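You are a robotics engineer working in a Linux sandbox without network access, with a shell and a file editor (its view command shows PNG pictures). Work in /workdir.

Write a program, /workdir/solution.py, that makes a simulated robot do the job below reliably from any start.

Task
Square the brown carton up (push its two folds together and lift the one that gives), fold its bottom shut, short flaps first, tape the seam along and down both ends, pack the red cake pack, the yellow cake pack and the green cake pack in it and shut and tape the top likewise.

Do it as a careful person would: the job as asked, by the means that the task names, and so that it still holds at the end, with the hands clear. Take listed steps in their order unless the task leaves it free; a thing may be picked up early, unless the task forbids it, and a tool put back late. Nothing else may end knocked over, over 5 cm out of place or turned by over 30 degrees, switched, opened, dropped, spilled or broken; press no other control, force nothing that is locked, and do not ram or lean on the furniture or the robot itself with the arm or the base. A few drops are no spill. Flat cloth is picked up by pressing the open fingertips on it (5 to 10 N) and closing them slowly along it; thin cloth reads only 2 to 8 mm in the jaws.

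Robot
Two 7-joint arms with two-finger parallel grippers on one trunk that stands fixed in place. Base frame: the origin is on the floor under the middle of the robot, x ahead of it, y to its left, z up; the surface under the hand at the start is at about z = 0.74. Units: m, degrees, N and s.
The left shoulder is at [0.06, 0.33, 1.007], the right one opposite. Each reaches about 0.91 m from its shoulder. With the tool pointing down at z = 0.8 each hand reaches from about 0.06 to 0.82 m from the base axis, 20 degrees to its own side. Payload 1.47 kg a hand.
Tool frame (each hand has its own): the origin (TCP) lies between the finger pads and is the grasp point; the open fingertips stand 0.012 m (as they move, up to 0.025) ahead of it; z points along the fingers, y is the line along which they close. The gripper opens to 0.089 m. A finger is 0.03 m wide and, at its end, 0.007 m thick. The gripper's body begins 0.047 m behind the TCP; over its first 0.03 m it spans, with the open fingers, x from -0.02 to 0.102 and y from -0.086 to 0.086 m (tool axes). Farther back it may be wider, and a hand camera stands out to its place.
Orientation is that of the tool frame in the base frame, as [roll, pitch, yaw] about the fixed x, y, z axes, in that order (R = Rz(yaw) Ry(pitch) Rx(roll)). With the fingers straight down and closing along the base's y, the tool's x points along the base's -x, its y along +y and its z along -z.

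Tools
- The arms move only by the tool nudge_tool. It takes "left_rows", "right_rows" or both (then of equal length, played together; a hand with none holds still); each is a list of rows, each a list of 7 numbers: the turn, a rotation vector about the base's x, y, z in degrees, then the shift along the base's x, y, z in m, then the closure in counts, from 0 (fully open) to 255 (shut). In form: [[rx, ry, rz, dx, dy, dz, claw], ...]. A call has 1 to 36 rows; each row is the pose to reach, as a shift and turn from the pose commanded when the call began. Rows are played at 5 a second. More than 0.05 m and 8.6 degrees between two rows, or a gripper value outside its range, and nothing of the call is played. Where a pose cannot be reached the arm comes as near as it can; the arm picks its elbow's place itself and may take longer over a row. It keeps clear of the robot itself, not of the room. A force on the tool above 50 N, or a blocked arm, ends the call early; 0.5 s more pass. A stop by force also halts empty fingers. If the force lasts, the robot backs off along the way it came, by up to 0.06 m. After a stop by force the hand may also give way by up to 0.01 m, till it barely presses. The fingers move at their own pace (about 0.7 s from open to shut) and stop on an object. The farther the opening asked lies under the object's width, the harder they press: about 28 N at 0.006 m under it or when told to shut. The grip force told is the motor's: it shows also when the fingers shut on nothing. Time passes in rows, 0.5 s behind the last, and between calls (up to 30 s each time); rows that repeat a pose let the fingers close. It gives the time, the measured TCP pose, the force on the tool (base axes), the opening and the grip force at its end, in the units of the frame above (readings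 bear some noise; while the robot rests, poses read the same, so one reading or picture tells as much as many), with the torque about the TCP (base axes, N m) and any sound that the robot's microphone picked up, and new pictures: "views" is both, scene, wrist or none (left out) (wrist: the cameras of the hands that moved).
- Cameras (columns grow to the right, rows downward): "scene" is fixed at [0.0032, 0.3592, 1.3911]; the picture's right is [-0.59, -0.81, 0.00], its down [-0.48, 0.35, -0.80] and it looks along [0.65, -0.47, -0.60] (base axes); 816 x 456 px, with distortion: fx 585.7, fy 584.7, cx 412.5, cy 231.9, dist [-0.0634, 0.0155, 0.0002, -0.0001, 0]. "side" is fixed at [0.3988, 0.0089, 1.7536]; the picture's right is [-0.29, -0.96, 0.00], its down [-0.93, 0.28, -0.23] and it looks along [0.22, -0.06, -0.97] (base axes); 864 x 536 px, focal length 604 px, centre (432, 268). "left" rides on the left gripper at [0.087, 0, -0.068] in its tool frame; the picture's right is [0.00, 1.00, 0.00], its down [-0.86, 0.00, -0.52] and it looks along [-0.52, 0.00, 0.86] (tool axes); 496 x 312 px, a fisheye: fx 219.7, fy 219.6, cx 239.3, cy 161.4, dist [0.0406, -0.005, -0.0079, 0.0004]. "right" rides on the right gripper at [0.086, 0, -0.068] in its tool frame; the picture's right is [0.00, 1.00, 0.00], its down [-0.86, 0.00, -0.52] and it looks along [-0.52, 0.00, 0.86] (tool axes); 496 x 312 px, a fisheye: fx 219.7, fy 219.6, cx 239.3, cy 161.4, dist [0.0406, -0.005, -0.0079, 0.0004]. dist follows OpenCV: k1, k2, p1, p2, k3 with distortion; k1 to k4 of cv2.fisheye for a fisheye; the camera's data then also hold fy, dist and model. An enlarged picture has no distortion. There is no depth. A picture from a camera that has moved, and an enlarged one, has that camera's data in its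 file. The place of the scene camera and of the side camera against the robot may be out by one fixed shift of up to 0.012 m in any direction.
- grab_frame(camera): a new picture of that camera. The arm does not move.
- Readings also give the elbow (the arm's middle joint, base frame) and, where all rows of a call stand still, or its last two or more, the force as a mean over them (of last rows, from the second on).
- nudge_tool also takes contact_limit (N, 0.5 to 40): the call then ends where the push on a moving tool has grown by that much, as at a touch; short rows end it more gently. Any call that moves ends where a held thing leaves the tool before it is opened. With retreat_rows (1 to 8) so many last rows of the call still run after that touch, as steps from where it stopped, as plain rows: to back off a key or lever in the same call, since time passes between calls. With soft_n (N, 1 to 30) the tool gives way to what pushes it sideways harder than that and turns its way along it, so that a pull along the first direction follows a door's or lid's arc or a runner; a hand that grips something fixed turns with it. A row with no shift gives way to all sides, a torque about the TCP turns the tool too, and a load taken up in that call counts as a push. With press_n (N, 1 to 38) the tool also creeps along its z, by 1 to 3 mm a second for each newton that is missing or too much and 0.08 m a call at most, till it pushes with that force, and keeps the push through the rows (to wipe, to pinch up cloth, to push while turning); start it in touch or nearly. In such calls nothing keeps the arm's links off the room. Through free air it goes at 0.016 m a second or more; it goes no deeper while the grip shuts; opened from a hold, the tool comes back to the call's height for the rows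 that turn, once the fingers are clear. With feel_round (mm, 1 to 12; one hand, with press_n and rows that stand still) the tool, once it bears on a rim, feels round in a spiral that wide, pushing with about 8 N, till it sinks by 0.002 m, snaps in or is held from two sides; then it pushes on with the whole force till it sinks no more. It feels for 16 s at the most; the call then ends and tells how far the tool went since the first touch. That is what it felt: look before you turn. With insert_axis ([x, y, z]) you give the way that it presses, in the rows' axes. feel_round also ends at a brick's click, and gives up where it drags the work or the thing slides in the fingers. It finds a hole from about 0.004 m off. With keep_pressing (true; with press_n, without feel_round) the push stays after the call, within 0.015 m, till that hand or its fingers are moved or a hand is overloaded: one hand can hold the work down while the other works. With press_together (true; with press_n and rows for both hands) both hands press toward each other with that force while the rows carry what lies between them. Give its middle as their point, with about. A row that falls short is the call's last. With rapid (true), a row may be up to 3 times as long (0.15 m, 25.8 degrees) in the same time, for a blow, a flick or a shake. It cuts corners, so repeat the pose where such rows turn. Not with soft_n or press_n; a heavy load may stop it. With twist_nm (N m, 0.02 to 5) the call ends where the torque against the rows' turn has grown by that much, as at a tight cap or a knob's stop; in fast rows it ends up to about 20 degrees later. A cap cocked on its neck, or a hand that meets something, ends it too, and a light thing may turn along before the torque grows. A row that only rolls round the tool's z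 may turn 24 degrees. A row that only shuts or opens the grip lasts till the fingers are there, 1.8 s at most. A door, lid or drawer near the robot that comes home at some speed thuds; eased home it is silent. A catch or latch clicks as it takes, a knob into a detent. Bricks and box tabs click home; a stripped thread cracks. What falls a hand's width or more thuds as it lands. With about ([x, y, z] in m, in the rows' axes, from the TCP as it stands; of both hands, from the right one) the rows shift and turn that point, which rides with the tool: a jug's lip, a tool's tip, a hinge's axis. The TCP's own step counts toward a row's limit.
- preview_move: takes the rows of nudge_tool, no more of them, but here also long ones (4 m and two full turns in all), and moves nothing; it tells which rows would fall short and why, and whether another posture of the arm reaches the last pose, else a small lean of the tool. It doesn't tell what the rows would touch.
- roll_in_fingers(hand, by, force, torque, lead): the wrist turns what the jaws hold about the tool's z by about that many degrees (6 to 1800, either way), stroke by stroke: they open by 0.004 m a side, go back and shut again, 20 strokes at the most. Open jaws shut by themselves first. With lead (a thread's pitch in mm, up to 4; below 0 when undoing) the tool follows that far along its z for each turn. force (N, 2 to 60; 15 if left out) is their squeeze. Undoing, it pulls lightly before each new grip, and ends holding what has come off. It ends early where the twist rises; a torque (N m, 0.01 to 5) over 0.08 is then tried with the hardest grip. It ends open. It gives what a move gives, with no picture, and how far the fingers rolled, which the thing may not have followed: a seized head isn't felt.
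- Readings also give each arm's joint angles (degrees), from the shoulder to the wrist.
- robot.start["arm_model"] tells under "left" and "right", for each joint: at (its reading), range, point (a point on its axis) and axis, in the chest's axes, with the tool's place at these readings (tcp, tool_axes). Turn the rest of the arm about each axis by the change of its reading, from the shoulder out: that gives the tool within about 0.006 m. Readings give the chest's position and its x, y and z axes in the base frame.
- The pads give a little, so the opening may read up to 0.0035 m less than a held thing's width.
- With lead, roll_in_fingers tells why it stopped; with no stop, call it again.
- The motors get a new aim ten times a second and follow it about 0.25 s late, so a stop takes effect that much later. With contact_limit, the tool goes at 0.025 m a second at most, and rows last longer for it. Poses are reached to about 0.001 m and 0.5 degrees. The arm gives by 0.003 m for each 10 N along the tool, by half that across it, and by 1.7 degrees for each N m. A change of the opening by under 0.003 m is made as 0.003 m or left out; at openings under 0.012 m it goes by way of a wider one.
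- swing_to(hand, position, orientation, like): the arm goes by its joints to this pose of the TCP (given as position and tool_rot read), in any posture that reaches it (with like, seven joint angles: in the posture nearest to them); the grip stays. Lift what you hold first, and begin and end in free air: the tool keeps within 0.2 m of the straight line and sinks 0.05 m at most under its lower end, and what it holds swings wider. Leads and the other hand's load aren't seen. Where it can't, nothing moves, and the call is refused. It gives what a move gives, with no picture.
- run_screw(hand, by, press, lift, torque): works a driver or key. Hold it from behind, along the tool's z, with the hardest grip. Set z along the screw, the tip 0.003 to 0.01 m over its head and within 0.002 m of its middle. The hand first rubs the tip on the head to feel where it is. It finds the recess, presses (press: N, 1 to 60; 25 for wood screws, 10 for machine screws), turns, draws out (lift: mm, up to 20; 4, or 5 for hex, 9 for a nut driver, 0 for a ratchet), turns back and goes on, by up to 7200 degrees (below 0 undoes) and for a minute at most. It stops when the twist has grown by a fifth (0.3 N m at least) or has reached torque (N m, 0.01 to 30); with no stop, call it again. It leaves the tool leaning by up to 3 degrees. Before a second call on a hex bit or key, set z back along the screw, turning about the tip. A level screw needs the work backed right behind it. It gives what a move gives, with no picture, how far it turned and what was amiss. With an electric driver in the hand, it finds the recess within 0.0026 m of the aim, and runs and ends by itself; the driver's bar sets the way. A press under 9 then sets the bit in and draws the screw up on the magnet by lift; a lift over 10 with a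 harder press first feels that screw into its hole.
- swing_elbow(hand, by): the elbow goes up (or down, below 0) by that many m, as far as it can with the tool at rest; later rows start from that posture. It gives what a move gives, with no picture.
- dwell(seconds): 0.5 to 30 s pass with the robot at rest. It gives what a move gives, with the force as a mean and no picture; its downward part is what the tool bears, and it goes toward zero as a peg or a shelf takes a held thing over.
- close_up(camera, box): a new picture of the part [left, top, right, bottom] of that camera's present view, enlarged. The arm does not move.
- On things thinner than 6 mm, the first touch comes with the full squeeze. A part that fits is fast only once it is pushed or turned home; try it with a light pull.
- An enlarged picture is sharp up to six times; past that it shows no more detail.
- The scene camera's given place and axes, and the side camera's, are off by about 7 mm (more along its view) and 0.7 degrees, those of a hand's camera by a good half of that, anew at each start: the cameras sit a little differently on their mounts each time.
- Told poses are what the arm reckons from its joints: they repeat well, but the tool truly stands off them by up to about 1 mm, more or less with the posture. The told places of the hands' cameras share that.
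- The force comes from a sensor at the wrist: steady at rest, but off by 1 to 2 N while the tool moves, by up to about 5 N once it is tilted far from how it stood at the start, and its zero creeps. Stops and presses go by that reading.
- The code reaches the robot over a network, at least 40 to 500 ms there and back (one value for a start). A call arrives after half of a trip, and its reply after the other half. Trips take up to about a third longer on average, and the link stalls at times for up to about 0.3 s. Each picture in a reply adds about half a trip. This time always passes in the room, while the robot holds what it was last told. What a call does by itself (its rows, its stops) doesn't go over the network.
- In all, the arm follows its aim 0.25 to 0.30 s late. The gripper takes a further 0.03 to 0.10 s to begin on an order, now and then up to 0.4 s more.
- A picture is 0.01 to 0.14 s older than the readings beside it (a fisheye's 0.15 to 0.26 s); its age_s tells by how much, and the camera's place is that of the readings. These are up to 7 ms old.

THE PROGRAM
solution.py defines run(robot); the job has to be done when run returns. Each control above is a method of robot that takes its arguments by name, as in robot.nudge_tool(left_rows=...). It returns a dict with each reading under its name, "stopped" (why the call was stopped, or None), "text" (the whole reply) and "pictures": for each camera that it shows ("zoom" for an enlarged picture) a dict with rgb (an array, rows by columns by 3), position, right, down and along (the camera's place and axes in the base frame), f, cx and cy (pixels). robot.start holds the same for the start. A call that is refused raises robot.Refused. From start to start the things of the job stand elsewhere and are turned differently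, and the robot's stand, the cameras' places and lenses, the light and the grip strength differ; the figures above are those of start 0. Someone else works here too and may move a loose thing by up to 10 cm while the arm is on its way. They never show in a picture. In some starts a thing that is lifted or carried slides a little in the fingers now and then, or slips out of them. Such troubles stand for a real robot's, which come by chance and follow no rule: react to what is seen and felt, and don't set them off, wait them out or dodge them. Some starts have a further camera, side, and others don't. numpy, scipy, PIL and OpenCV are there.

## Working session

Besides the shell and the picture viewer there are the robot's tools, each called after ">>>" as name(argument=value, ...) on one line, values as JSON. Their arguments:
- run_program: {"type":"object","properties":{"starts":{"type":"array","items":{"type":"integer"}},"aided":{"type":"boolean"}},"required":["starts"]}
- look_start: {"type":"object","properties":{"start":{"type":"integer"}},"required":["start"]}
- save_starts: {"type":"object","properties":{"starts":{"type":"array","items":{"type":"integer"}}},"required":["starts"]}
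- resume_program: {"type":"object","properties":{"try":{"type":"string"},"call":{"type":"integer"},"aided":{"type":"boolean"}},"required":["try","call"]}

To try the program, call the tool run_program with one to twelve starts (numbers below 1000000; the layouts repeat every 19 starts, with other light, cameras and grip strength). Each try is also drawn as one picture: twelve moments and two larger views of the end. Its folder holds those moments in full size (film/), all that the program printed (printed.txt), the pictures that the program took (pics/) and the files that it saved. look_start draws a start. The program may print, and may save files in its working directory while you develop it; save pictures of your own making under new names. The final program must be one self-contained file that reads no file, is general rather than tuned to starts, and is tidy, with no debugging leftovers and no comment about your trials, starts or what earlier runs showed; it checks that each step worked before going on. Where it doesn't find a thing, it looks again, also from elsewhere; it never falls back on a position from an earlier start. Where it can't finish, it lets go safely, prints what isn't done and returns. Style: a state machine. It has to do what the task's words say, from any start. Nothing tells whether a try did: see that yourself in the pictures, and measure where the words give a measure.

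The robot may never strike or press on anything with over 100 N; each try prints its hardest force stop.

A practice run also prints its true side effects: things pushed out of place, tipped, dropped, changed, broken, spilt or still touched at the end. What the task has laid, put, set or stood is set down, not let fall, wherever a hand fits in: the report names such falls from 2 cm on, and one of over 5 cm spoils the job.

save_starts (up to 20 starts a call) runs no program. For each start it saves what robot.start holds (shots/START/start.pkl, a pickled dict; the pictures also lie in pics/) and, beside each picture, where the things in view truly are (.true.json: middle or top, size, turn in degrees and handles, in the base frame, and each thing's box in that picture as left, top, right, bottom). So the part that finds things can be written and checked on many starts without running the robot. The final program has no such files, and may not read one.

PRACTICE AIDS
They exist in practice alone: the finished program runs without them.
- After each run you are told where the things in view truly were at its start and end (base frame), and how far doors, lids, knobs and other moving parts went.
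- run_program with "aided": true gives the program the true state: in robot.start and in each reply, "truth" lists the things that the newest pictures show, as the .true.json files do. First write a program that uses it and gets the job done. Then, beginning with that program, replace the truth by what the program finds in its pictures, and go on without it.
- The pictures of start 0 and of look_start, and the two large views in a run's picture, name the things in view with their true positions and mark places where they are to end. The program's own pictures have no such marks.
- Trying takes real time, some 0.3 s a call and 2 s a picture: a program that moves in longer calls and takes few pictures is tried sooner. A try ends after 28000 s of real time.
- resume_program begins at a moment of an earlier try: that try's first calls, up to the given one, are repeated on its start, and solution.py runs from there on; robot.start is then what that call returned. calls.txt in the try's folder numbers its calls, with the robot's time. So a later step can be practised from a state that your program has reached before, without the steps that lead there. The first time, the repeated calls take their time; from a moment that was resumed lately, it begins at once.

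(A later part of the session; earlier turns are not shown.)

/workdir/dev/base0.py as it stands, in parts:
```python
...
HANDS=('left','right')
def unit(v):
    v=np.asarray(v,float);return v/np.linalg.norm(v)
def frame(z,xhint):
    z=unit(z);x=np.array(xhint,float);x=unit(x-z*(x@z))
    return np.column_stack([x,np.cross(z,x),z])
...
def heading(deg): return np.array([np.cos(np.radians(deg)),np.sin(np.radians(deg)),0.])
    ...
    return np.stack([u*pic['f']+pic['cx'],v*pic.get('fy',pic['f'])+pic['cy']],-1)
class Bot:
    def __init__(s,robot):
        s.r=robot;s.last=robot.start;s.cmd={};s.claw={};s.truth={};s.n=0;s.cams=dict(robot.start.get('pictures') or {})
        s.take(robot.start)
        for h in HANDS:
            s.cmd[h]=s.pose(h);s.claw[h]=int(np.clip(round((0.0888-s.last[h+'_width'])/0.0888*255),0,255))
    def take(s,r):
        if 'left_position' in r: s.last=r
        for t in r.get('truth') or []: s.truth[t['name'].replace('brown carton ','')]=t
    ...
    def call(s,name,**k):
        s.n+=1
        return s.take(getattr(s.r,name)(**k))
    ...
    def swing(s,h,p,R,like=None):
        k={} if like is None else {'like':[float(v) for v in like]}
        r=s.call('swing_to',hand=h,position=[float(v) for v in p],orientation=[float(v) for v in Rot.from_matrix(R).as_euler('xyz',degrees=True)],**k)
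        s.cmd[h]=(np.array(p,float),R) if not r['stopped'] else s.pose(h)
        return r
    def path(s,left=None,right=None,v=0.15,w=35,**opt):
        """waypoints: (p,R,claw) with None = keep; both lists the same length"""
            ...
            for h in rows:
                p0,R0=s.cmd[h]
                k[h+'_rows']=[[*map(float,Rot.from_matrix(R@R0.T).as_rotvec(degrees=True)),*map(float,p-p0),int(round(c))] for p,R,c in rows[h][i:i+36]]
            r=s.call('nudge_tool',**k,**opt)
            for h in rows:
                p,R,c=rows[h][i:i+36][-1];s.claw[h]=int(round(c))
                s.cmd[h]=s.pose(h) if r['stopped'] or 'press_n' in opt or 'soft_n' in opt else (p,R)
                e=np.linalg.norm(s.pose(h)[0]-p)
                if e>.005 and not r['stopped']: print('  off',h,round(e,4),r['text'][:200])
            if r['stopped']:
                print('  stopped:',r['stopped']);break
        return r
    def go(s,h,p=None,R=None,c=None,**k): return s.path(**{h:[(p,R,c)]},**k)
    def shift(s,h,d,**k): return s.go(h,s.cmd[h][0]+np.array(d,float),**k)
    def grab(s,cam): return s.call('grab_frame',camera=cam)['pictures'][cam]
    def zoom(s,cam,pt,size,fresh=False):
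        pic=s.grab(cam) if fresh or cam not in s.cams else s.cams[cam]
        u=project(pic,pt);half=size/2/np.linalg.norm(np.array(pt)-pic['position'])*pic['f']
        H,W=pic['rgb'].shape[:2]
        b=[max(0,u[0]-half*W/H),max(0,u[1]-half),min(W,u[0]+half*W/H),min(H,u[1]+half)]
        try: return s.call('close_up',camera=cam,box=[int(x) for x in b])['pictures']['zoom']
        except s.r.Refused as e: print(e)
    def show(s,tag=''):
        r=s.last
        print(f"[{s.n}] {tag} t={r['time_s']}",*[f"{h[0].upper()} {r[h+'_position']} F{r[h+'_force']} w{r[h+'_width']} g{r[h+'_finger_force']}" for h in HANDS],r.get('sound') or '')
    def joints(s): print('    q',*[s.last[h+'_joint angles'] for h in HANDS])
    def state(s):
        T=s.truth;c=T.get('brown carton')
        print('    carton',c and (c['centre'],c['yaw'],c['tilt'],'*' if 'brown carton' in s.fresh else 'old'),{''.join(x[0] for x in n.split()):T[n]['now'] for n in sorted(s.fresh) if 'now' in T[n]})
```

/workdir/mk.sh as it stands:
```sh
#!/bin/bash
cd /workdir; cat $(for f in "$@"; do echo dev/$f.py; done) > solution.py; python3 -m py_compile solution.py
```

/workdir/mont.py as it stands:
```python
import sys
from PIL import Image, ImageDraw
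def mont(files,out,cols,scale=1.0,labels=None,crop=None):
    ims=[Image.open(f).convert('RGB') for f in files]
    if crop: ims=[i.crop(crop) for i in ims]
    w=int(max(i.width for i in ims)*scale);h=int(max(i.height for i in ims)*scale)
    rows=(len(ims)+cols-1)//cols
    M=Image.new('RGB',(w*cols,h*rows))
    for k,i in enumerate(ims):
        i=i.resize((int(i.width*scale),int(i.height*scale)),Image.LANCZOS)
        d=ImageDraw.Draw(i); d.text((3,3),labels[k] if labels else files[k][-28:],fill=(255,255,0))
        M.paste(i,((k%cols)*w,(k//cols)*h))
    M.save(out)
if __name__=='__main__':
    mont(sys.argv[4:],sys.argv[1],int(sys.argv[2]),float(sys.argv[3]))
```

View /workdir/v/a.png

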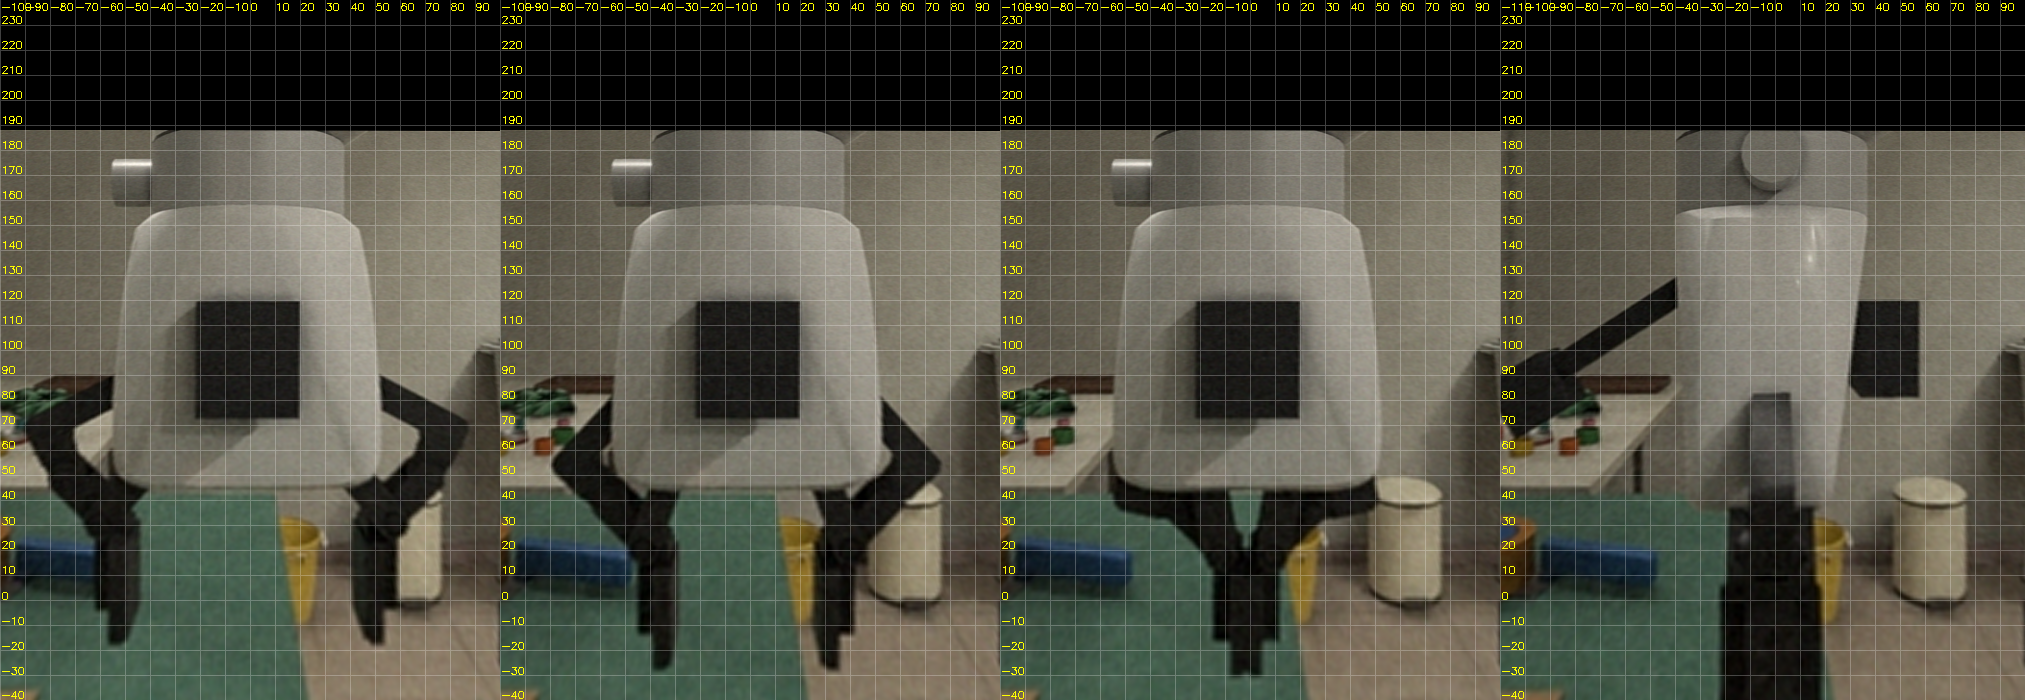

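```bash
cd /workdir
cat > dev/e2.py <<'E'
def run(robot):
    b=Bot(robot)
    c=b.truth['brown carton'];ex=heading(c['yaw']);ey=np.cross(Z,ex);o=np.array([*c['centre'][:2],0.74])
    P=lambda x,y,z:o+x*ex+y*ey+z*Z
    def lean(d,deg): return unit(-Z*np.cos(np.radians(deg))-d*np.sin(np.radians(deg)))
    def tcp(pt,R,loc): return pt-R@np.array(loc)
    RL=frame(lean(-ex,15),-ex)
    RR=frame(lean(ex,30),-ex)
    cl=140
    locL=[-.015,0,.0245];locR=[.015,0,.0245]
    b.swing('left',tcp(P(-.12,0,.15),RL,locL),RL)
    b.swing('right',tcp(P(.28,0,.15),RR,locR),RR);b.joints()
    b.path(left=[(tcp(P(-.118,0,.15),RL,locL),RL,cl),(tcp(P(-.118,0,.010),RL,locL),RL,cl)],right=[(tcp(P(.28,0,.15),RR,locR),RR,cl),(tcp(P(.28,0,.017),RR,locR),RR,cl)]);b.show();b.joints()
    b.zoom('right',P(.265,0,.01),.12,True)
    b.shift('left',ex*.02,v=.02,contact_limit=1.5);b.show()
    b.grab('side');b.state()
E
sed -i 's/^def run/def run/' dev/e2.py
cat > dev/e2.py <<'E'
def run(robot):
    b=Bot(robot)
    c=b.truth['brown carton'];ex=heading(c['yaw']);ey=np.cross(Z,ex);o=np.array([*c['centre'][:2],0.74])
    P=lambda x,y,z:o+x*ex+y*ey+z*Z
    def lean(d,deg): return unit(-Z*np.cos(np.radians(deg))-d*np.sin(np.radians(deg)))
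    def tcp(pt,R,loc): return pt-R@np.array(loc)
    def look(): b.grab('side');b.state()
    RL=frame(lean(-ex,3),-ex)
    RR=frame(lean(ex,3),-ex)
    cl=140
    locL=[-.015,0,.0245];locR=[.015,0,.0245]
    b.swing('left',tcp(P(-.12,0,.15),RL,locL),RL)
    b.swing('right',tcp(P(.28,0,.15),RR,locR),RR);b.joints()
    b.path(left=[(tcp(P(-.118,0,.15),RL,locL),RL,cl),(tcp(P(-.112,0,.003),RL,locL),RL,cl)],right=[(tcp(P(.28,0,.15),RR,locR),RR,cl),(tcp(P(.278,0,.003),RR,locR),RR,cl)]);b.show();b.joints()
    b.zoom('right',P(.265,0,.01),.12,True)
    b.shift('right',-ex*.03,v=.01,contact_limit=4);b.show();look()
    p=b.cmd['right'][0]+RR@np.array(locR);x0=(p-o)@ex;print('contact x',x0,p)
    r=x0-.105
    for th in (4,8,15,30,45,60):
        t=np.radians(th)
        RR=frame(lean(ex,3+min(th,30)*.5),-ex)
        b.go('right',tcp(P(.105+r*np.cos(t),0,.003+r*np.sin(t)),RR,locR),RR,v=.04);b.show(th);look()
    b.go('right',tcp(P(.27,0,.18),RR,locR),RR,v=.04);b.show('free');look()
    b.call('dwell',seconds=5);look()
E
./mk.sh base0 e2
```

```text
(no output)
```

>>> run_program(starts=[0], aided=true)

```text
start 0: the program ran to its end; ended at 32 s after 23 calls; force stops 0; side effects: none; picture: runs/005_start0/film.png
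truly, at the start (base frame, m): brown carton middle [0.583, -0.168, 0.742], turned -117.0 degrees; red cake pack middle [0.583, 0.136, 0.759], turned -107.0 degrees; brown carton inside top [0.547, -0.15, 0.823], turned -117.0 degrees; yellow cake pack middle [0.624, 0.28, 0.759], turned -2.0 degrees; green cake pack middle [0.728, 0.133, 0.759], turned 178.0 degrees; brown carton back bottom flap middle [0.433, -0.271, 0.751], turned to 0.0 degrees (shut 90.0, open 0.0); brown carton right bottom flap middle [0.425, -0.295, 0.745], turned to -0.0 degrees (shut 90.0, open 0.0); brown carton front bottom flap middle [0.506, -0.128, 0.742], turned to 0.0 degrees (shut 90.0, open 0.0); brown carton back wall middle [0.51, -0.31, 0.751], turned to 178.0 degrees (shut 90.0, open 0.0); brown carton left bottom flap middle [0.521, -0.108, 0.748], turned to 0.0 degrees (shut 90.0, open 0.0); brown carton left wall middle [0.594, -0.145, 0.748], turned to 2.0 degrees (shut 90.0, open 0.0); brown carton back top flap middle [0.587, -0.349, 0.751], turned to 0.0 degrees (shut 90.0, open 0.0); brown carton front top flap middle [0.66, -0.207, 0.742], turned to 0.0 degrees (shut 90.0, open 0.0); brown carton left top flap middle [0.668, -0.183, 0.748], turned to 0.0 degrees (shut 90.0, open 0.0)
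truly, at the end (base frame, m): brown carton middle [0.587, -0.159, 0.742], turned -117.0 degrees; red cake pack middle [0.583, 0.136, 0.759], turned -107.0 degrees; brown carton inside top [0.552, -0.141, 0.824], turned -117.0 degrees; yellow cake pack middle [0.624, 0.28, 0.759], turned -2.0 degrees; green cake pack middle [0.728, 0.133, 0.759], turned 178.0 degrees; brown carton left wall middle [0.599, -0.137, 0.748], turned to 2.0 degrees (shut 90.0, open 0.0); brown carton left top flap middle [0.672, -0.174, 0.748], turned to 0.0 degrees (shut 90.0, open 0.0); brown carton left bottom flap middle [0.525, -0.099, 0.748], turned to 0.0 degrees (shut 90.0, open 0.0); brown carton front top flap middle [0.664, -0.198, 0.742], turned to -0.0 degrees (shut 90.0, open 0.0); brown carton front bottom flap middle [0.51, -0.12, 0.742], turned to 0.0 degrees (shut 90.0, open 0.0); brown carton back wall middle [0.515, -0.301, 0.751], turned to 178.0 degrees (shut 90.0, open 0.0); brown carton right bottom flap middle [0.43, -0.286, 0.745], turned to -0.0 degrees (shut 90.0, open 0.0); brown carton back top flap middle [0.592, -0.341, 0.751], turned to 0.1 degrees (shut 90.0, open 0.0); brown carton back bottom flap middle [0.438, -0.262, 0.751], turned to 0.1 degrees (shut 90.0, open 0.0); leaflet middle [0.931, -0.12, 0.873], turned -84.0 degrees; blue tape gun middle [0.686, -0.49, 0.769], turned 0.0 degrees
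truly, parts that move: brown carton back bottom flap turns from 90 (shut) to 0 (open) degrees: 0 at the start, 0 to 0.1 on the way, 0.1 at the end; brown carton right bottom flap turns from 90 (shut) to 0 (open) degrees: -0 at the start, -0 to -0 on the way, -0 at the end; brown carton front bottom flap turns from 90 (shut) to 0 (open) degrees: 0 at the start, 0 to 0 on the way, 0 at the end; brown carton back wall turns from 90 (shut) to 0 (open) degrees: 178 at the start, 178 to 178 on the way, 178 at the end; brown carton left bottom flap turns from 90 (shut) to 0 (open) degrees: 0 at the start, 0 to 0 on the way, 0 at the end; brown carton left wall turns from 90 (shut) to 0 (open) degrees: 2 at the start, 2 to 2 on the way, 2 at the end; brown carton back top flap turns from 90 (shut) to 0 (open) degrees: 0 at the start, 0 to 0.1 on the way, 0.1 at the end; brown carton front top flap turns from 90 (shut) to 0 (open) degrees: 0 at the start, 0 to 0 on the way, -0 at the end
7664] F[-0.1, -0.7, 0.1] w0.0403 g0.4 
    carton ([0.587, -0.158, 0.742], -117.0, 0, '*') {'bbf': 0.0, 'btf': 0.0, 'bw': 178.0, 'fbf': 0.0, 'ftf': 0.0, 'lbf': 0.0, 'ltf': 0.0, 'lw': 2.0, 'rbf': -0.0}
contact x 0.2548934302601062 [ 0.46708265 -0.39501074  0.74271862]
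[8] 4 t=14.4 L [0.6425, -0.0515, 0.7665] F[0.3, 0.2, -0.1] w0.0403 g0.1 R [0.4599, -0.41, 0.7768] F[-0.2, 0.2, -0.1] w0.0403 g0.0 
    carton ([0.587, -0.159, 0.742], -117.0, 0, '*') {'bbf': 0.1, 'btf': 0.1, 'bw': 178.0, 'fbf': 0.0, 'ftf': -0.0, 'lbf': 0.0, 'ltf': 0.0, 'lw': 2.0, 'rbf': -0.0}
[10] 8 t=15.6 L [0.6426, -0.0513, 0.7665] F[0.2, 0.4, -0.2] w0.0403 g0.0 R [0.46, -0.4095, 0.7863] F[0.2, -0.1, 0.3] w0.0403 g0.0 
    carton ([0.587, -0.159, 0.742], -117.0, 0, '*') {'bbf': 0.1, 'btf': 0.1, 'bw': 178.0, 'fbf': 0.0, 'ftf': -0.0, 'lbf': 0.0, 'ltf': 0.0, 'lw': 2.0, 'rbf': -0.0}
[12] 15 t=17.1 L [0.6426, -0.0513, 0.7665] F[0.1, 0.5, 0.1] w0.0403 g0.0 R [0.4609, -0.4081, 0.8035] F[0.1, -0.1, 0.0] w0.0403 g0.0 
    carton ([0.587, -0.159, 0.742], -117.0, 0, '*') {'bbf': 0.1, 'btf': 0.1, 'bw': 178.0, 'fbf': 0.0, 'ftf': -0.0, 'lbf': 0.0, 'ltf': 0.0, 'lw': 2.0, 'rbf': -0.0}
[14] 30 t=18.9 L [0.6427, -0.0513, 0.7665] F[0.1, 0.1, -0.1] w0.0403 g0.1 R [0.4668, -0.3964, 0.8373] F[0.4, -0.1, 0.1] w0.0403 g0.1 
    carton ([0.587, -0.159, 0.742], -117.0, 0, '*') {'bbf': 0.1, 'btf': 0.1, 'bw': 178.0, 'fbf': 0.0, 'ftf': -0.0, 'lbf': 0.0, 'ltf': 0.0, 'lw': 2.0, 'rbf': -0.0}
[16] 45 t=20.7 L [0.6426, -0.0512, 0.7665] F[0.1, 0.1, 0.1] w0.0403 g0.1 R [0.4775, -0.3753, 0.8677] F[0.3, 0.0, 0.2] w0.0403 g0.0 
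    carton ([0.587, -0.159, 0.742], -117.0, 0, '*') {'bbf': 0.1, 'btf': 0.1, 'bw': 178.0, 'fbf': 0.0, 'ftf': -0.0, 'lbf': 0.0, 'ltf': 0.0, 'lw': 2.0, 'rbf': -0.0}
[18] 60 t=22.5 L [0.6426, -0.0513, 0.7665] F[0.2, 0.0, 0.2] w0.0403 g0.1 R [0.4909, -0.3477, 0.8917] F[0.3, 0.0, 0.2] w0.0403 g0.0 
    carton ([0.587, -0.159, 0.742], -117.0, 0, '*') {'bbf': 0.1, 'btf': 0.1, 'bw': 178.0, 'fbf': 0.0, 'ftf': -0.0, 'lbf': 0.0, 'ltf': 0.0, 'lw': 2.0, 'rbf': -0.0}
[20] free t=26.0 L [0.6426, -0.0513, 0.7665] F[0.1, 0.2, 0.2] w0.0403 g0.0 R [0.4507, -0.4278, 0.9389] F[0.3, -0.2, 0.3] w0.0403 g0.0 
    carton ([0.587, -0.159, 0.742], -117.0, 0, '*') {'bbf': 0.1, 'btf': 0.1, 'bw': 178.0, 'fbf': 0.0, 'ftf': -0.0, 'lbf': 0.0, 'ltf': 0.0, 'lw': 2.0, 'rbf': -0.0}
    carton ([0.587, -0.159, 0.742], -117.0, 0, '*') {'bbf': 0.1, 'btf': 0.1, 'bw': 178.0, 'fbf': 0.0, 'ftf': -0.0, 'lbf': 0.0, 'ltf': 0.0, 'lw': 2.0, 'rbf': -0.0}
```

```bash
cd /workdir; d=$(ls -d runs/* | tail -1); head -6 $d/printed.txt | cut -c1-250; python3 mont.py v/a.png 2 1.0 $(ls $d/pics/*zoom.png) $d/pics/007_side.png
```

```text
    q [38.4, 54.9, -15.9, 44.5, 15.9, 81.8, 89.7] [16.7, -11.1, -32.0, 136.6, -3.8, 52.3, -75.5]
[3]  t=9.4 L [0.641, -0.0536, 0.7663] F[0.2, -0.4, -0.1] w0.0403 g0.1 R [0.449, -0.4303, 0.7663] F[0.0, -0.1, 0.1] w0.0403 g0.1 
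    q [40.2, 61.4, -14.3, 57.4, 17.2, 62.9, 88.1] [15.6, 11.9, -29.2, 143.2, 19.4, 27.1, -93.3]
  stopped: stopped in row 14 (right hand): the force on the tool changed by as much as was asked; the commanded pose now lies on the row's line, as far along as the tool got
[6]  t=13.2 L [0.6426, -0.0511, 0.7665] F[0.7, 1.0, -0.4] w0.0403 g0.0 R [0.4597, -0.4095, 0.7664] F[-0.1, -0.7, 0.1] w0.0403 g0.4 
    carton ([0.587, -0.158, 0.742], -117.0, 0, '*') {'bbf': 0.0, 'btf': 0.0, 'bw': 178.0, 'fbf': 0.0, 'ftf': 0.0, 'lbf': 0.0, 'ltf': 0.0, 'lw': 2.0, 'rbf': -0.0}Traceback (most recent call last):
  File "/workdir/mont.py", line 15, in <module>
    mont(sys.argv[4:],sys.argv[1],int(sys.argv[2]),float(sys.argv[3]))
    ~~~~^^^^^^^^^^^^^^^^^^^^^^^^^^^^^^^^^^^^^^^^^^^^^^^^^^^^^^^^^^^^^^
  File "/workdir/mont.py", line 4, in mont
    ims=[Image.open(f).convert('RGB') for f in files]
         ~~~~~~~~~~^^^
    fp = builtins.open(filename, "rb")
FileNotFoundError: [Errno 2] No such file or directory: 'runs/005_start0/pics/007_side.png'
```

View /workdir/v/a.png

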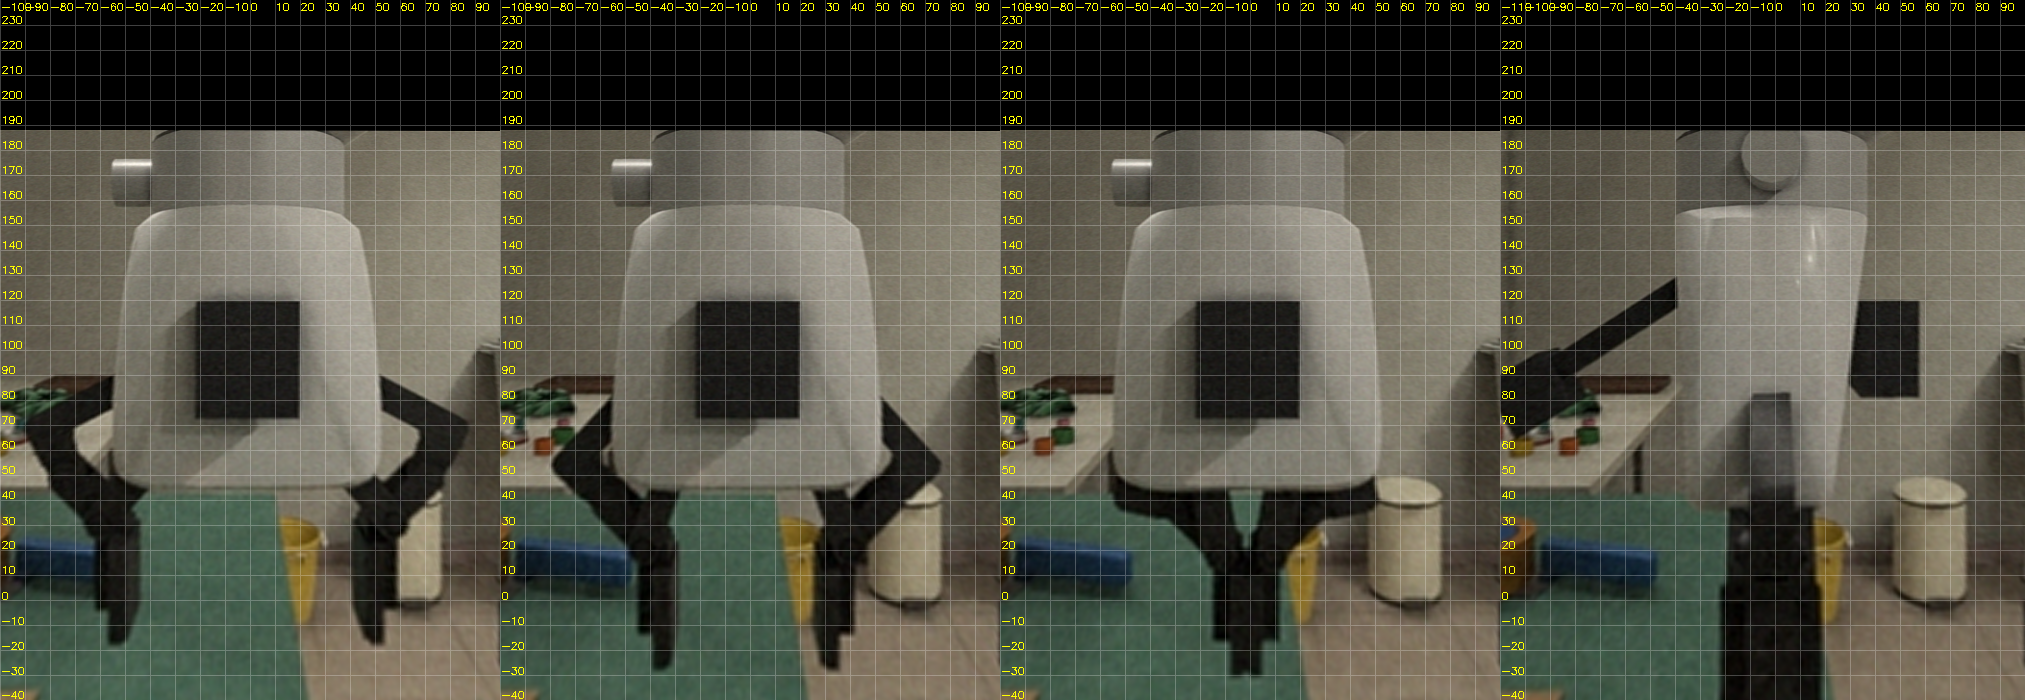

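```bash
cd /workdir; python3 - <<'E'
s=open('dev/base0.py').read()
s=s.replace("class Bot:","_log=open('log.txt','w',buffering=1)\nimport builtins\ndef print(*a): builtins.print(*a,file=_log)\nclass Bot:")
s=s.replace("print('  stopped:',r['stopped'])","print('  stopped:',r['stopped'][:90])")
open('dev/base0.py','w').write(s)
E
cat > last.sh <<'E'
#!/bin/bash
ls -d /workdir/runs/* | tail -${1:-1} | head -1
E
chmod +x last.sh
cat > dev/e2.py <<'E'
def run(robot):
    b=Bot(robot)
    c=b.truth['brown carton'];ex=heading(c['yaw']);ey=np.cross(Z,ex);o=np.array([*c['centre'][:2],0.74])
    P=lambda x,y,z:o+x*ex+y*ey+z*Z
    def lean(d,deg): return unit(-Z*np.cos(np.radians(deg))-d*np.sin(np.radians(deg)))
    def tcp(pt,R,loc): return pt-R@np.array(loc)
    def look(): b.grab('side');b.state()
    RL=frame(lean(-ex,3),-ex)
    RR=frame(lean(ex,25),-ex)
    cl=140
    locL=[-.015,0,.0245];locR=[.015,0,.0245]
    b.swing('left',tcp(P(-.12,0,.15),RL,locL),RL)
    b.swing('right',tcp(P(.28,0,.15),RR,locR),RR);b.joints()
    b.path(left=[(tcp(P(-.118,0,.15),RL,locL),RL,cl),(tcp(P(-.112,0,.003),RL,locL),RL,cl)],right=[(tcp(P(.28,0,.15),RR,locR),RR,cl),(tcp(P(.278,0,.015),RR,locR),RR,cl)]);b.show();b.joints()
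    b.shift('right',-ex*.03,v=.01,contact_limit=4);b.show();look()
E
cat > dev/e2.py <<'E'
def run(robot):
    b=Bot(robot)
    c=b.truth['brown carton'];ex=heading(c['yaw']);ey=np.cross(Z,ex);o=np.array([*c['centre'][:2],0.74])
    P=lambda x,y,z:o+x*ex+y*ey+z*Z
    def lean(d,deg): return unit(-Z*np.cos(np.radians(deg))-d*np.sin(np.radians(deg)))
    def tcp(pt,R,loc): return pt-R@np.array(loc)
    def look(): b.grab('side');b.state()
    RL=frame(lean(-ex,3),-ex)
    RR=frame(lean(ex,3),-ex)
    cl=140
    locL=[-.015,0,.0245];locR=[.015,0,.0245]
    b.swing('left',tcp(P(-.12,0,.15),RL,locL),RL)
    b.swing('right',tcp(P(.28,0,.15),RR,locR),RR);b.joints()
    b.path(left=[(tcp(P(-.118,0,.15),RL,locL),RL,cl),(tcp(P(-.112,0,.003),RL,locL),RL,cl)],right=[(tcp(P(.28,0,.15),RR,locR),RR,cl),(tcp(P(.278,0,.003),RR,locR),RR,cl)]);b.show();b.joints()
    b.shift('right',-ex*.03,v=.01,contact_limit=4);b.show();look()
    b.shift('right',-ex*.002,v=.01);b.show()
    p=b.cmd['right'][0]+RR@np.array(locR);x0=(p-o)@ex;print('contact x',x0,p)
    r=.16;x1=x0-r
    for th in (4,8,15,30,45,60):
        t=np.radians(th)
        RR=frame(lean(ex,3+max(0,min(th-8,30))*.5),-ex)
        b.go('right',tcp(P(x1+(r-th*.0001)*np.cos(t+.03),0,-.002+r*np.sin(t+.03)),RR,locR),RR,v=.04);b.show(th);look()
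    b.zoom('scene',P(.05,0,.05),.4,True)
    b.go('right',tcp(P(.27,0,.18),RR,locR),RR,v=.04);b.show('free');look()
    b.call('dwell',seconds=5);look()
E
./mk.sh base0 e2
```

```text
(no output)
```

>>> run_program(starts=[0], aided=true)

```text
start 0: the program ran to its end; ended at 34 s after 24 calls; force stops 0; side effects: none; picture: runs/006_start0/film.png
truly, at the start (base frame, m): brown carton middle [0.583, -0.168, 0.742], turned -117.0 degrees; red cake pack middle [0.583, 0.136, 0.759], turned -107.0 degrees; brown carton inside top [0.547, -0.15, 0.823], turned -117.0 degrees; yellow cake pack middle [0.624, 0.28, 0.759], turned -2.0 degrees; green cake pack middle [0.728, 0.133, 0.759], turned 178.0 degrees; brown carton back bottom flap middle [0.433, -0.271, 0.751], turned to 0.0 degrees (shut 90.0, open 0.0); brown carton right bottom flap middle [0.425, -0.295, 0.745], turned to -0.0 degrees (shut 90.0, open 0.0); brown carton front bottom flap middle [0.506, -0.128, 0.742], turned to 0.0 degrees (shut 90.0, open 0.0); brown carton back wall middle [0.51, -0.31, 0.751], turned to 178.0 degrees (shut 90.0, open 0.0); brown carton left bottom flap middle [0.521, -0.108, 0.748], turned to 0.0 degrees (shut 90.0, open 0.0); brown carton left wall middle [0.594, -0.145, 0.748], turned to 2.0 degrees (shut 90.0, open 0.0); brown carton back top flap middle [0.587, -0.349, 0.751], turned to 0.0 degrees (shut 90.0, open 0.0); brown carton front top flap middle [0.66, -0.207, 0.742], turned to 0.0 degrees (shut 90.0, open 0.0); brown carton left top flap middle [0.668, -0.183, 0.748], turned to 0.0 degrees (shut 90.0, open 0.0)
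truly, at the end (base frame, m): brown carton middle [0.586, -0.162, 0.742], turned -117.0 degrees; red cake pack middle [0.583, 0.136, 0.759], turned -107.0 degrees; brown carton inside top [0.55, -0.144, 0.823], turned -117.0 degrees; yellow cake pack middle [0.624, 0.28, 0.759], turned -2.0 degrees; green cake pack middle [0.728, 0.133, 0.759], turned 178.0 degrees; brown carton left wall middle [0.597, -0.14, 0.748], turned to 2.0 degrees (shut 90.0, open 0.0); brown carton left top flap middle [0.67, -0.178, 0.748], turned to 0.4 degrees (shut 90.0, open 0.0); brown carton left bottom flap middle [0.524, -0.102, 0.748], turned to 0.3 degrees (shut 90.0, open 0.0); brown carton front top flap middle [0.663, -0.202, 0.742], turned to -0.0 degrees (shut 90.0, open 0.0); brown carton front bottom flap middle [0.509, -0.123, 0.742], turned to 0.0 degrees (shut 90.0, open 0.0); brown carton back wall middle [0.513, -0.305, 0.751], turned to 178.0 degrees (shut 90.0, open 0.0); brown carton right bottom flap middle [0.428, -0.29, 0.744], turned to -0.1 degrees (shut 90.0, open 0.0); brown carton back top flap middle [0.59, -0.344, 0.751], turned to 0.3 degrees (shut 90.0, open 0.0); brown carton back bottom flap middle [0.436, -0.265, 0.751], turned to 0.4 degrees (shut 90.0, open 0.0); leaflet middle [0.931, -0.12, 0.873], turned -84.0 degrees; blue tape gun middle [0.686, -0.49, 0.769], turned 0.0 degrees
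truly, parts that move: brown carton back bottom flap turns from 90 (shut) to 0 (open) degrees: 0 at the start, 0 to 0.4 on the way, 0.4 at the end; brown carton right bottom flap turns from 90 (shut) to 0 (open) degrees: -0 at the start, -0.1 to -0 on the way, -0.1 at the end; brown carton front bottom flap turns from 90 (shut) to 0 (open) degrees: 0 at the start, 0 to 0 on the way, 0 at the end; brown carton back wall turns from 90 (shut) to 0 (open) degrees: 178 at the start, 177.9 to 178 on the way, 178 at the end; brown carton left bottom flap turns from 90 (shut) to 0 (open) degrees: 0 at the start, 0 to 0.3 on the way, 0.3 at the end; brown carton left wall turns from 90 (shut) to 0 (open) degrees: 2 at the start, 2 to 2.1 on the way, 2 at the end; brown carton back top flap turns from 90 (shut) to 0 (open) degrees: 0 at the start, 0 to 0.3 on the way, 0.3 at the end; brown carton front top flap turns from 90 (shut) to 0 (open) degrees: 0 at the start, 0 to 0 on the way, -0 at the end
```

```bash
cd /workdir; d=$(./last.sh); ls $d; cat $d/log.txt | cut -c1-250
```

```text
calls.txt
film
film.png
log.txt
pics
printed.txt
solution.py
    q [38.4, 54.9, -15.9, 44.5, 15.9, 81.8, 89.7] [16.7, -11.1, -32.0, 136.6, -3.8, 52.3, -75.5]
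[3]  t=9.4 L [0.641, -0.0536, 0.7663] F[0.2, -0.4, -0.1] w0.0403 g0.1 R [0.449, -0.4303, 0.7663] F[0.0, -0.1, 0.1] w0.0403 g0.1 
    q [40.2, 61.4, -14.3, 57.4, 17.2, 62.9, 88.1] [15.6, 11.9, -29.2, 143.2, 19.4, 27.1, -93.3]
  stopped: stopped in row 14 (right hand): the force on the tool changed by as much as was asked; the
[4]  t=12.8 L [0.6419, -0.052, 0.7664] F[0.4, 0.7, -0.2] w0.0403 g0.1 R [0.4593, -0.4103, 0.7663] F[-0.3, -0.6, 0.0] w0.0403 g0.0 
    carton ([0.587, -0.159, 0.742], -117.0, 0, '*') {'bbf': 0.0, 'btf': 0.0, 'bw': 178.0, 'fbf': 0.0, 'ftf': 0.0, 'lbf': 0.0, 'ltf': 0.0, 'lw': 2.0, 'rbf': -0.0}
[6]  t=13.8 L [0.6427, -0.0511, 0.7665] F[1.3, 2.0, -0.1] w0.0403 g0.1 R [0.4601, -0.4095, 0.7663] F[-1.3, -2.5, 0.1] w0.0403 g0.2 
contact x 0.2537878316793527 [ 0.46759063 -0.39402873  0.74261862]
[7] 4 t=14.9 L [0.6431, -0.0502, 0.7663] F[1.5, 2.8, -0.4] w0.0403 g0.1 R [0.4604, -0.4082, 0.7774] F[-1.2, -3.3, -0.4] w0.0403 g0.5 
    carton ([0.588, -0.157, 0.745], -117.0, 2, '*') {'bbf': 0.0, 'btf': 0.0, 'bw': 178.0, 'fbf': 0.0, 'ftf': 0.0, 'lbf': 0.0, 'ltf': 0.0, 'lw': 2.0, 'rbf': -0.0}
[9] 8 t=16.1 L [0.6432, -0.0499, 0.7663] F[1.6, 3.1, -0.3] w0.0403 g0.0 R [0.4609, -0.4075, 0.7885] F[-1.7, -3.6, -0.3] w0.0403 g0.5 
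    carton ([0.588, -0.157, 0.748], -117.0, 3, '*') {'bbf': 0.0, 'btf': 0.0, 'bw': 178.0, 'fbf': 0.0, 'ftf': 0.0, 'lbf': 0.0, 'ltf': 0.0, 'lw': 2.0, 'rbf': -0.0}
[11] 15 t=17.5 L [0.6444, -0.0479, 0.7665] F[2.6, 5.0, -0.2] w0.0403 g0.1 R [0.4625, -0.4051, 0.807] F[-2.3, -5.5, 0.2] w0.0403 g0.0 
    carton ([0.589, -0.155, 0.754], -117.0, 7, '*') {'bbf': 0.0, 'btf': 0.0, 'bw': 178.0, 'fbf': -0.0, 'ftf': 0.0, 'lbf': 0.0, 'ltf': 0.0, 'lw': 2.0, 'rbf': -0.0}
  off right 0.0065 time_s: 19.3
left_position: [0.648, -0.0417, 0.7664]
left_tool_rot: [180.0, 1.7, 63.2]
left_force: [5.8, 11.3, 0.1]
left_torque: [0.23, -0.14, -0.15]
left_width: 0.0403
left_finger_force: 0.0
left_joi
[13] 30 t=19.3 L [0.648, -0.0417, 0.7664] F[5.8, 11.3, 0.1] w0.0403 g0.0 R [0.469, -0.395, 0.8434] F[-5.9, -12.1, 2.7] w0.0403 g0.1 
    carton ([0.594, -0.147, 0.765], -117.0, 13, '*') {'bbf': 0.0, 'btf': 0.0, 'bw': 177.9, 'fbf': -0.0, 'ftf': 0.0, 'lbf': 0.0, 'ltf': 0.0, 'lw': 2.1, 'rbf': -0.0}
[15] 45 t=22.0 L [0.645, -0.0461, 0.7652] F[3.4, 5.5, -1.0] w0.0403 g0.0 R [0.4811, -0.3686, 0.8752] F[-2.6, -4.4, 1.7] w0.042 g1.3 
    carton ([0.595, -0.148, 0.785], -116.0, 25, '*') {'bbf': 0.0, 'btf': 0.0, 'bw': 177.9, 'fbf': -0.0, 'ftf': 0.0, 'lbf': 0.0, 'ltf': 0.0, 'lw': 2.1, 'rbf': -0.0}
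  off right 0.0063 time_s: 24.0
left_position: [0.6461, -0.0459, 0.7663]
left_tool_rot: [180.0, 2.1, 63.3]
left_force: [5.2, 6.5, -0.5]
left_torque: [0.21, 0.05, 0.04]
left_width: 0.0403
left_finger_force: 0.2
left_join
[17] 60 t=24.0 L [0.6461, -0.0459, 0.7663] F[5.2, 6.5, -0.5] w0.0403 g0.2 R [0.4965, -0.3403, 0.9021] F[-5.0, -9.2, 6.5] w0.0403 g0.5 
    carton ([0.598, -0.141, 0.797], -117.0, 32, '*') {'bbf': 0.0, 'btf': 0.0, 'bw': 177.9, 'fbf': -0.0, 'ftf': 0.0, 'lbf': 0.0, 'ltf': 0.0, 'lw': 2.1, 'rbf': -0.0, 'rtf': -0.0}
[21] free t=28.0 L [0.6422, -0.052, 0.7665] F[0.0, 0.1, 0.1] w0.0403 g0.1 R [0.4505, -0.4287, 0.9386] F[0.4, -0.1, 0.2] w0.0401 g0.0 
    carton ([0.586, -0.162, 0.742], -117.0, 0, '*') {'bbf': 0.4, 'btf': 0.3, 'bw': 178.0, 'fbf': 0.0, 'ftf': -0.0, 'lbf': 0.3, 'ltf': 0.4, 'lw': 2.0, 'rbf': -0.1}
    carton ([0.586, -0.162, 0.742], -117.0, 0, '*') {'bbf': 0.4, 'btf': 0.3, 'bw': 178.0, 'fbf': 0.0, 'ftf': -0.0, 'lbf': 0.3, 'ltf': 0.4, 'lw': 2.0, 'rbf': -0.1}
```

```bash
cd /workdir; sed -i "s/if e>.005 and not r\['stopped'\]: print('  off',h,round(e,4),r\['text'\]\[:200\])/if e>.008 and not r['stopped']: print('  off',h,round(e,4))/" dev/base0.py
python3 - <<'E'
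s=open('dev/base0.py').read()
s=s.replace("""{''.join(x[0] for x in n.split()):T[n]['now'] for n in sorted(s.fresh) if 'now' in T[n]})""","""' '.join(''.join(x[0] for x in n.split())+'='+str(T[n]['now']) for n in sorted(s.fresh) if 'now' in T[n] and (abs(T[n]['now'])>.5)))""")
s=s.replace("""{r[h+'_position']} F{r[h+'_force']} w{r[h+'_width']} g{r[h+'_finger_force']}" for h in HANDS]""","""{r[h+'_position']} F{r[h+'_force']} w{r[h+'_width']} g{r[h+'_finger_force']}".replace(', ',',') for h in HANDS]""")
open('dev/base0.py','w').write(s)
E
cat > dev/e3.py <<'E'
def run(robot):
    b=Bot(robot)
    ex=heading(-117)
    def look(): b.grab('side');b.state()
    b.claw={'left':140,'right':140}
    b.cmd['left']=(np.array([0.6415,-0.0527,0.7665]),b.cmd['left'][1])
    b.cmd['right']=(b.cmd['right'][0]-ex*.0015,b.cmd['right'][1])
    b.show()
    for i in range(10):
        b.path(left=[(b.cmd['left'][0]+ex*.002,)],right=[(b.cmd['right'][0]-ex*.0015,)],v=.01);b.show(i);look()
        if b.truth['left wall']['now']>5: break
    b.zoom('right',b.cmd['right'][0]-Z*.02,.08,True)
    b.zoom('scene',b.cmd['right'][0]-ex*.2,.35,True)
E
./mk.sh base0 e3
```

```text
(no output)
```

>>> resume_program(try="006_start0", call=9, aided=true)

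```text
start 0: the program ran to its end; ended at 27 s after 24 calls; force stops 0; side effects: order is still touched; order right is still touched; order left is still touched; picture: runs/007_start0/film.png
truly, at the start (base frame, m): brown carton middle [0.583, -0.168, 0.742], turned -117.0 degrees; red cake pack middle [0.583, 0.136, 0.759], turned -107.0 degrees; brown carton inside top [0.547, -0.15, 0.823], turned -117.0 degrees; yellow cake pack middle [0.624, 0.28, 0.759], turned -2.0 degrees; green cake pack middle [0.728, 0.133, 0.759], turned 178.0 degrees; brown carton back bottom flap middle [0.433, -0.271, 0.751], turned to 0.0 degrees (shut 90.0, open 0.0); brown carton right bottom flap middle [0.425, -0.295, 0.745], turned to -0.0 degrees (shut 90.0, open 0.0); brown carton front bottom flap middle [0.506, -0.128, 0.742], turned to 0.0 degrees (shut 90.0, open 0.0); brown carton back wall middle [0.51, -0.31, 0.751], turned to 178.0 degrees (shut 90.0, open 0.0); brown carton left bottom flap middle [0.521, -0.108, 0.748], turned to 0.0 degrees (shut 90.0, open 0.0); brown carton left wall middle [0.594, -0.145, 0.748], turned to 2.0 degrees (shut 90.0, open 0.0); brown carton back top flap middle [0.587, -0.349, 0.751], turned to 0.0 degrees (shut 90.0, open 0.0); brown carton front top flap middle [0.66, -0.207, 0.742], turned to 0.0 degrees (shut 90.0, open 0.0); brown carton left top flap middle [0.668, -0.183, 0.748], turned to 0.0 degrees (shut 90.0, open 0.0)
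truly, at the end (base frame, m): brown carton middle [0.59, -0.156, 0.748], turned -117.0 degrees; red cake pack middle [0.583, 0.136, 0.759], turned -107.0 degrees; brown carton inside top [0.557, -0.134, 0.829], turned -117.0 degrees; yellow cake pack middle [0.624, 0.28, 0.759], turned -2.0 degrees; green cake pack middle [0.728, 0.133, 0.759], turned 178.0 degrees; brown carton left wall middle [0.601, -0.133, 0.753], turned to 2.1 degrees (shut 90.0, open 0.0); brown carton back wall middle [0.517, -0.297, 0.766], turned to 177.9 degrees (shut 90.0, open 0.0); brown carton left top flap middle [0.675, -0.171, 0.753], turned to 0.0 degrees (shut 90.0, open 0.0); brown carton left bottom flap middle [0.528, -0.096, 0.753], turned to 0.0 degrees (shut 90.0, open 0.0); brown carton right bottom flap middle [0.432, -0.282, 0.761], turned to -0.0 degrees (shut 90.0, open 0.0); brown carton front top flap middle [0.667, -0.195, 0.748], turned to 0.0 degrees (shut 90.0, open 0.0); brown carton back top flap middle [0.594, -0.337, 0.766], turned to 0.0 degrees (shut 90.0, open 0.0); brown carton front bottom flap middle [0.513, -0.116, 0.748], turned to -0.0 degrees (shut 90.0, open 0.0); brown carton back bottom flap middle [0.44, -0.258, 0.766], turned to 0.0 degrees (shut 90.0, open 0.0); blue tape gun middle [0.686, -0.49, 0.769], turned 0.0 degrees; leaflet middle [0.931, -0.12, 0.873], turned -84.0 degrees
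truly, parts that move: brown carton back bottom flap turns from 90 (shut) to 0 (open) degrees: 0 at the start, 0 to 0 on the way, 0 at the end; brown carton right bottom flap turns from 90 (shut) to 0 (open) degrees: -0 at the start, -0 to -0 on the way, -0 at the end; brown carton front bottom flap turns from 90 (shut) to 0 (open) degrees: 0 at the start, 0 to 0 on the way, -0 at the end; brown carton back wall turns from 90 (shut) to 0 (open) degrees: 178 at the start, 177.9 to 178 on the way, 177.9 at the end; brown carton left bottom flap turns from 90 (shut) to 0 (open) degrees: 0 at the start, 0 to 0 on the way, 0 at the end; brown carton left wall turns from 90 (shut) to 0 (open) degrees: 2 at the start, 2 to 2.1 on the way, 2.1 at the end; brown carton back top flap turns from 90 (shut) to 0 (open) degrees: 0 at the start, 0 to 0 on the way, 0 at the end; brown carton front top flap turns from 90 (shut) to 0 (open) degrees: 0 at the start, 0 to 0 on the way, 0 at the end
```

```bash
cd /workdir; d=$(./last.sh); cat $d/log.txt | cut -c1-250;  python3 mont.py v/a.png 2 1.0 $(ls $d/pics/*zoom.png)
```

```text
[0]  t=16.1 L [0.6432,-0.05,0.7663] F[1.6,3.1,-0.3] w0.0403 g0.0 R [0.4609,-0.4075,0.7884] F[-1.7,-3.6,-0.3] w0.0403 g0.1 
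[1] 0 t=16.9 L [0.6437,-0.0501,0.7664] F[2.3,4.9,0.1] w0.0403 g0.2 R [0.4614,-0.4074,0.7889] F[-2.6,-5.1,-0.3] w0.0403 g0.5 
    carton ([0.588, -0.157, 0.748], -117.0, 3, '*') bw=178.0 lw=2.0
[3] 1 t=18.0 L [0.6438,-0.0499,0.7663] F[3.1,7.2,0.4] w0.0403 g0.0 R [0.4614,-0.407,0.7889] F[-3.0,-7.0,-0.1] w0.0403 g0.2 
    carton ([0.588, -0.157, 0.748], -117.0, 3, '*') bw=178.0 lw=2.0
  off left 0.0097
[5] 2 t=19.0 L [0.6438,-0.0498,0.7664] F[4.1,9.3,0.8] w0.0403 g0.1 R [0.4614,-0.4067,0.7882] F[-4.6,-9.8,0.1] w0.0403 g0.0 
    carton ([0.589, -0.157, 0.748], -117.0, 3, '*') bw=178.0 lw=2.0
  off left 0.0119
[7] 3 t=20.0 L [0.6438,-0.0495,0.7664] F[5.3,10.4,0.7] w0.0403 g0.4 R [0.4618,-0.4065,0.788] F[-5.4,-11.3,0.1] w0.0403 g0.2 
    carton ([0.589, -0.156, 0.748], -117.0, 3, '*') bw=178.0 lw=2.0
  off left 0.0144
[9] 4 t=21.1 L [0.6442,-0.0492,0.7668] F[6.2,12.8,0.4] w0.0403 g0.4 R [0.4623,-0.4062,0.7876] F[-6.3,-13.7,0.3] w0.0403 g0.1 
    carton ([0.589, -0.156, 0.748], -117.0, 3, '*') bw=178.0 lw=2.0
  off left 0.0161
  off right 0.0089
[11] 5 t=22.2 L [0.6442,-0.0495,0.7668] F[6.7,14.5,0.6] w0.0403 g0.7 R [0.4625,-0.4064,0.7876] F[-7.5,-15.0,0.3] w0.0403 g0.5 
    carton ([0.589, -0.156, 0.748], -117.0, 3, '*') bw=178.0 lw=2.0
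  off left 0.0183
  off right 0.0101
[13] 6 t=23.2 L [0.6443,-0.0493,0.7668] F[6.6,15.9,0.9] w0.0403 g0.1 R [0.4624,-0.406,0.7874] F[-8.0,-16.6,0.4] w0.0403 g0.2 
    carton ([0.589, -0.156, 0.748], -117.0, 3, '*') bw=178.0 lw=2.1
  off left 0.0203
  off right 0.0114
[15] 7 t=24.2 L [0.6442,-0.0493,0.7669] F[9.3,17.6,0.4] w0.0403 g0.1 R [0.4624,-0.4058,0.7875] F[-8.6,-17.9,0.5] w0.0403 g0.0 
    carton ([0.589, -0.156, 0.748], -117.0, 3, '*') bw=177.9 lw=2.1
  off left 0.0223
  off right 0.0125
[17] 8 t=25.2 L [0.6445,-0.0494,0.767] F[8.9,20.2,0.9] w0.0403 g0.2 R [0.4623,-0.4054,0.7873] F[-10.2,-20.8,0.6] w0.0403 g0.2 
    carton ([0.59, -0.156, 0.748], -117.0, 3, '*') bw=177.9 lw=2.1
  off left 0.0244
  off right 0.0139
[19] 9 t=26.3 L [0.6447,-0.0494,0.767] F[9.9,22.0,0.9] w0.0403 g0.2 R [0.4627,-0.4054,0.7871] F[-11.0,-22.3,0.7] w0.0403 g0.4 
    carton ([0.59, -0.156, 0.748], -117.0, 3, '*') bw=177.9 lw=2.1
```

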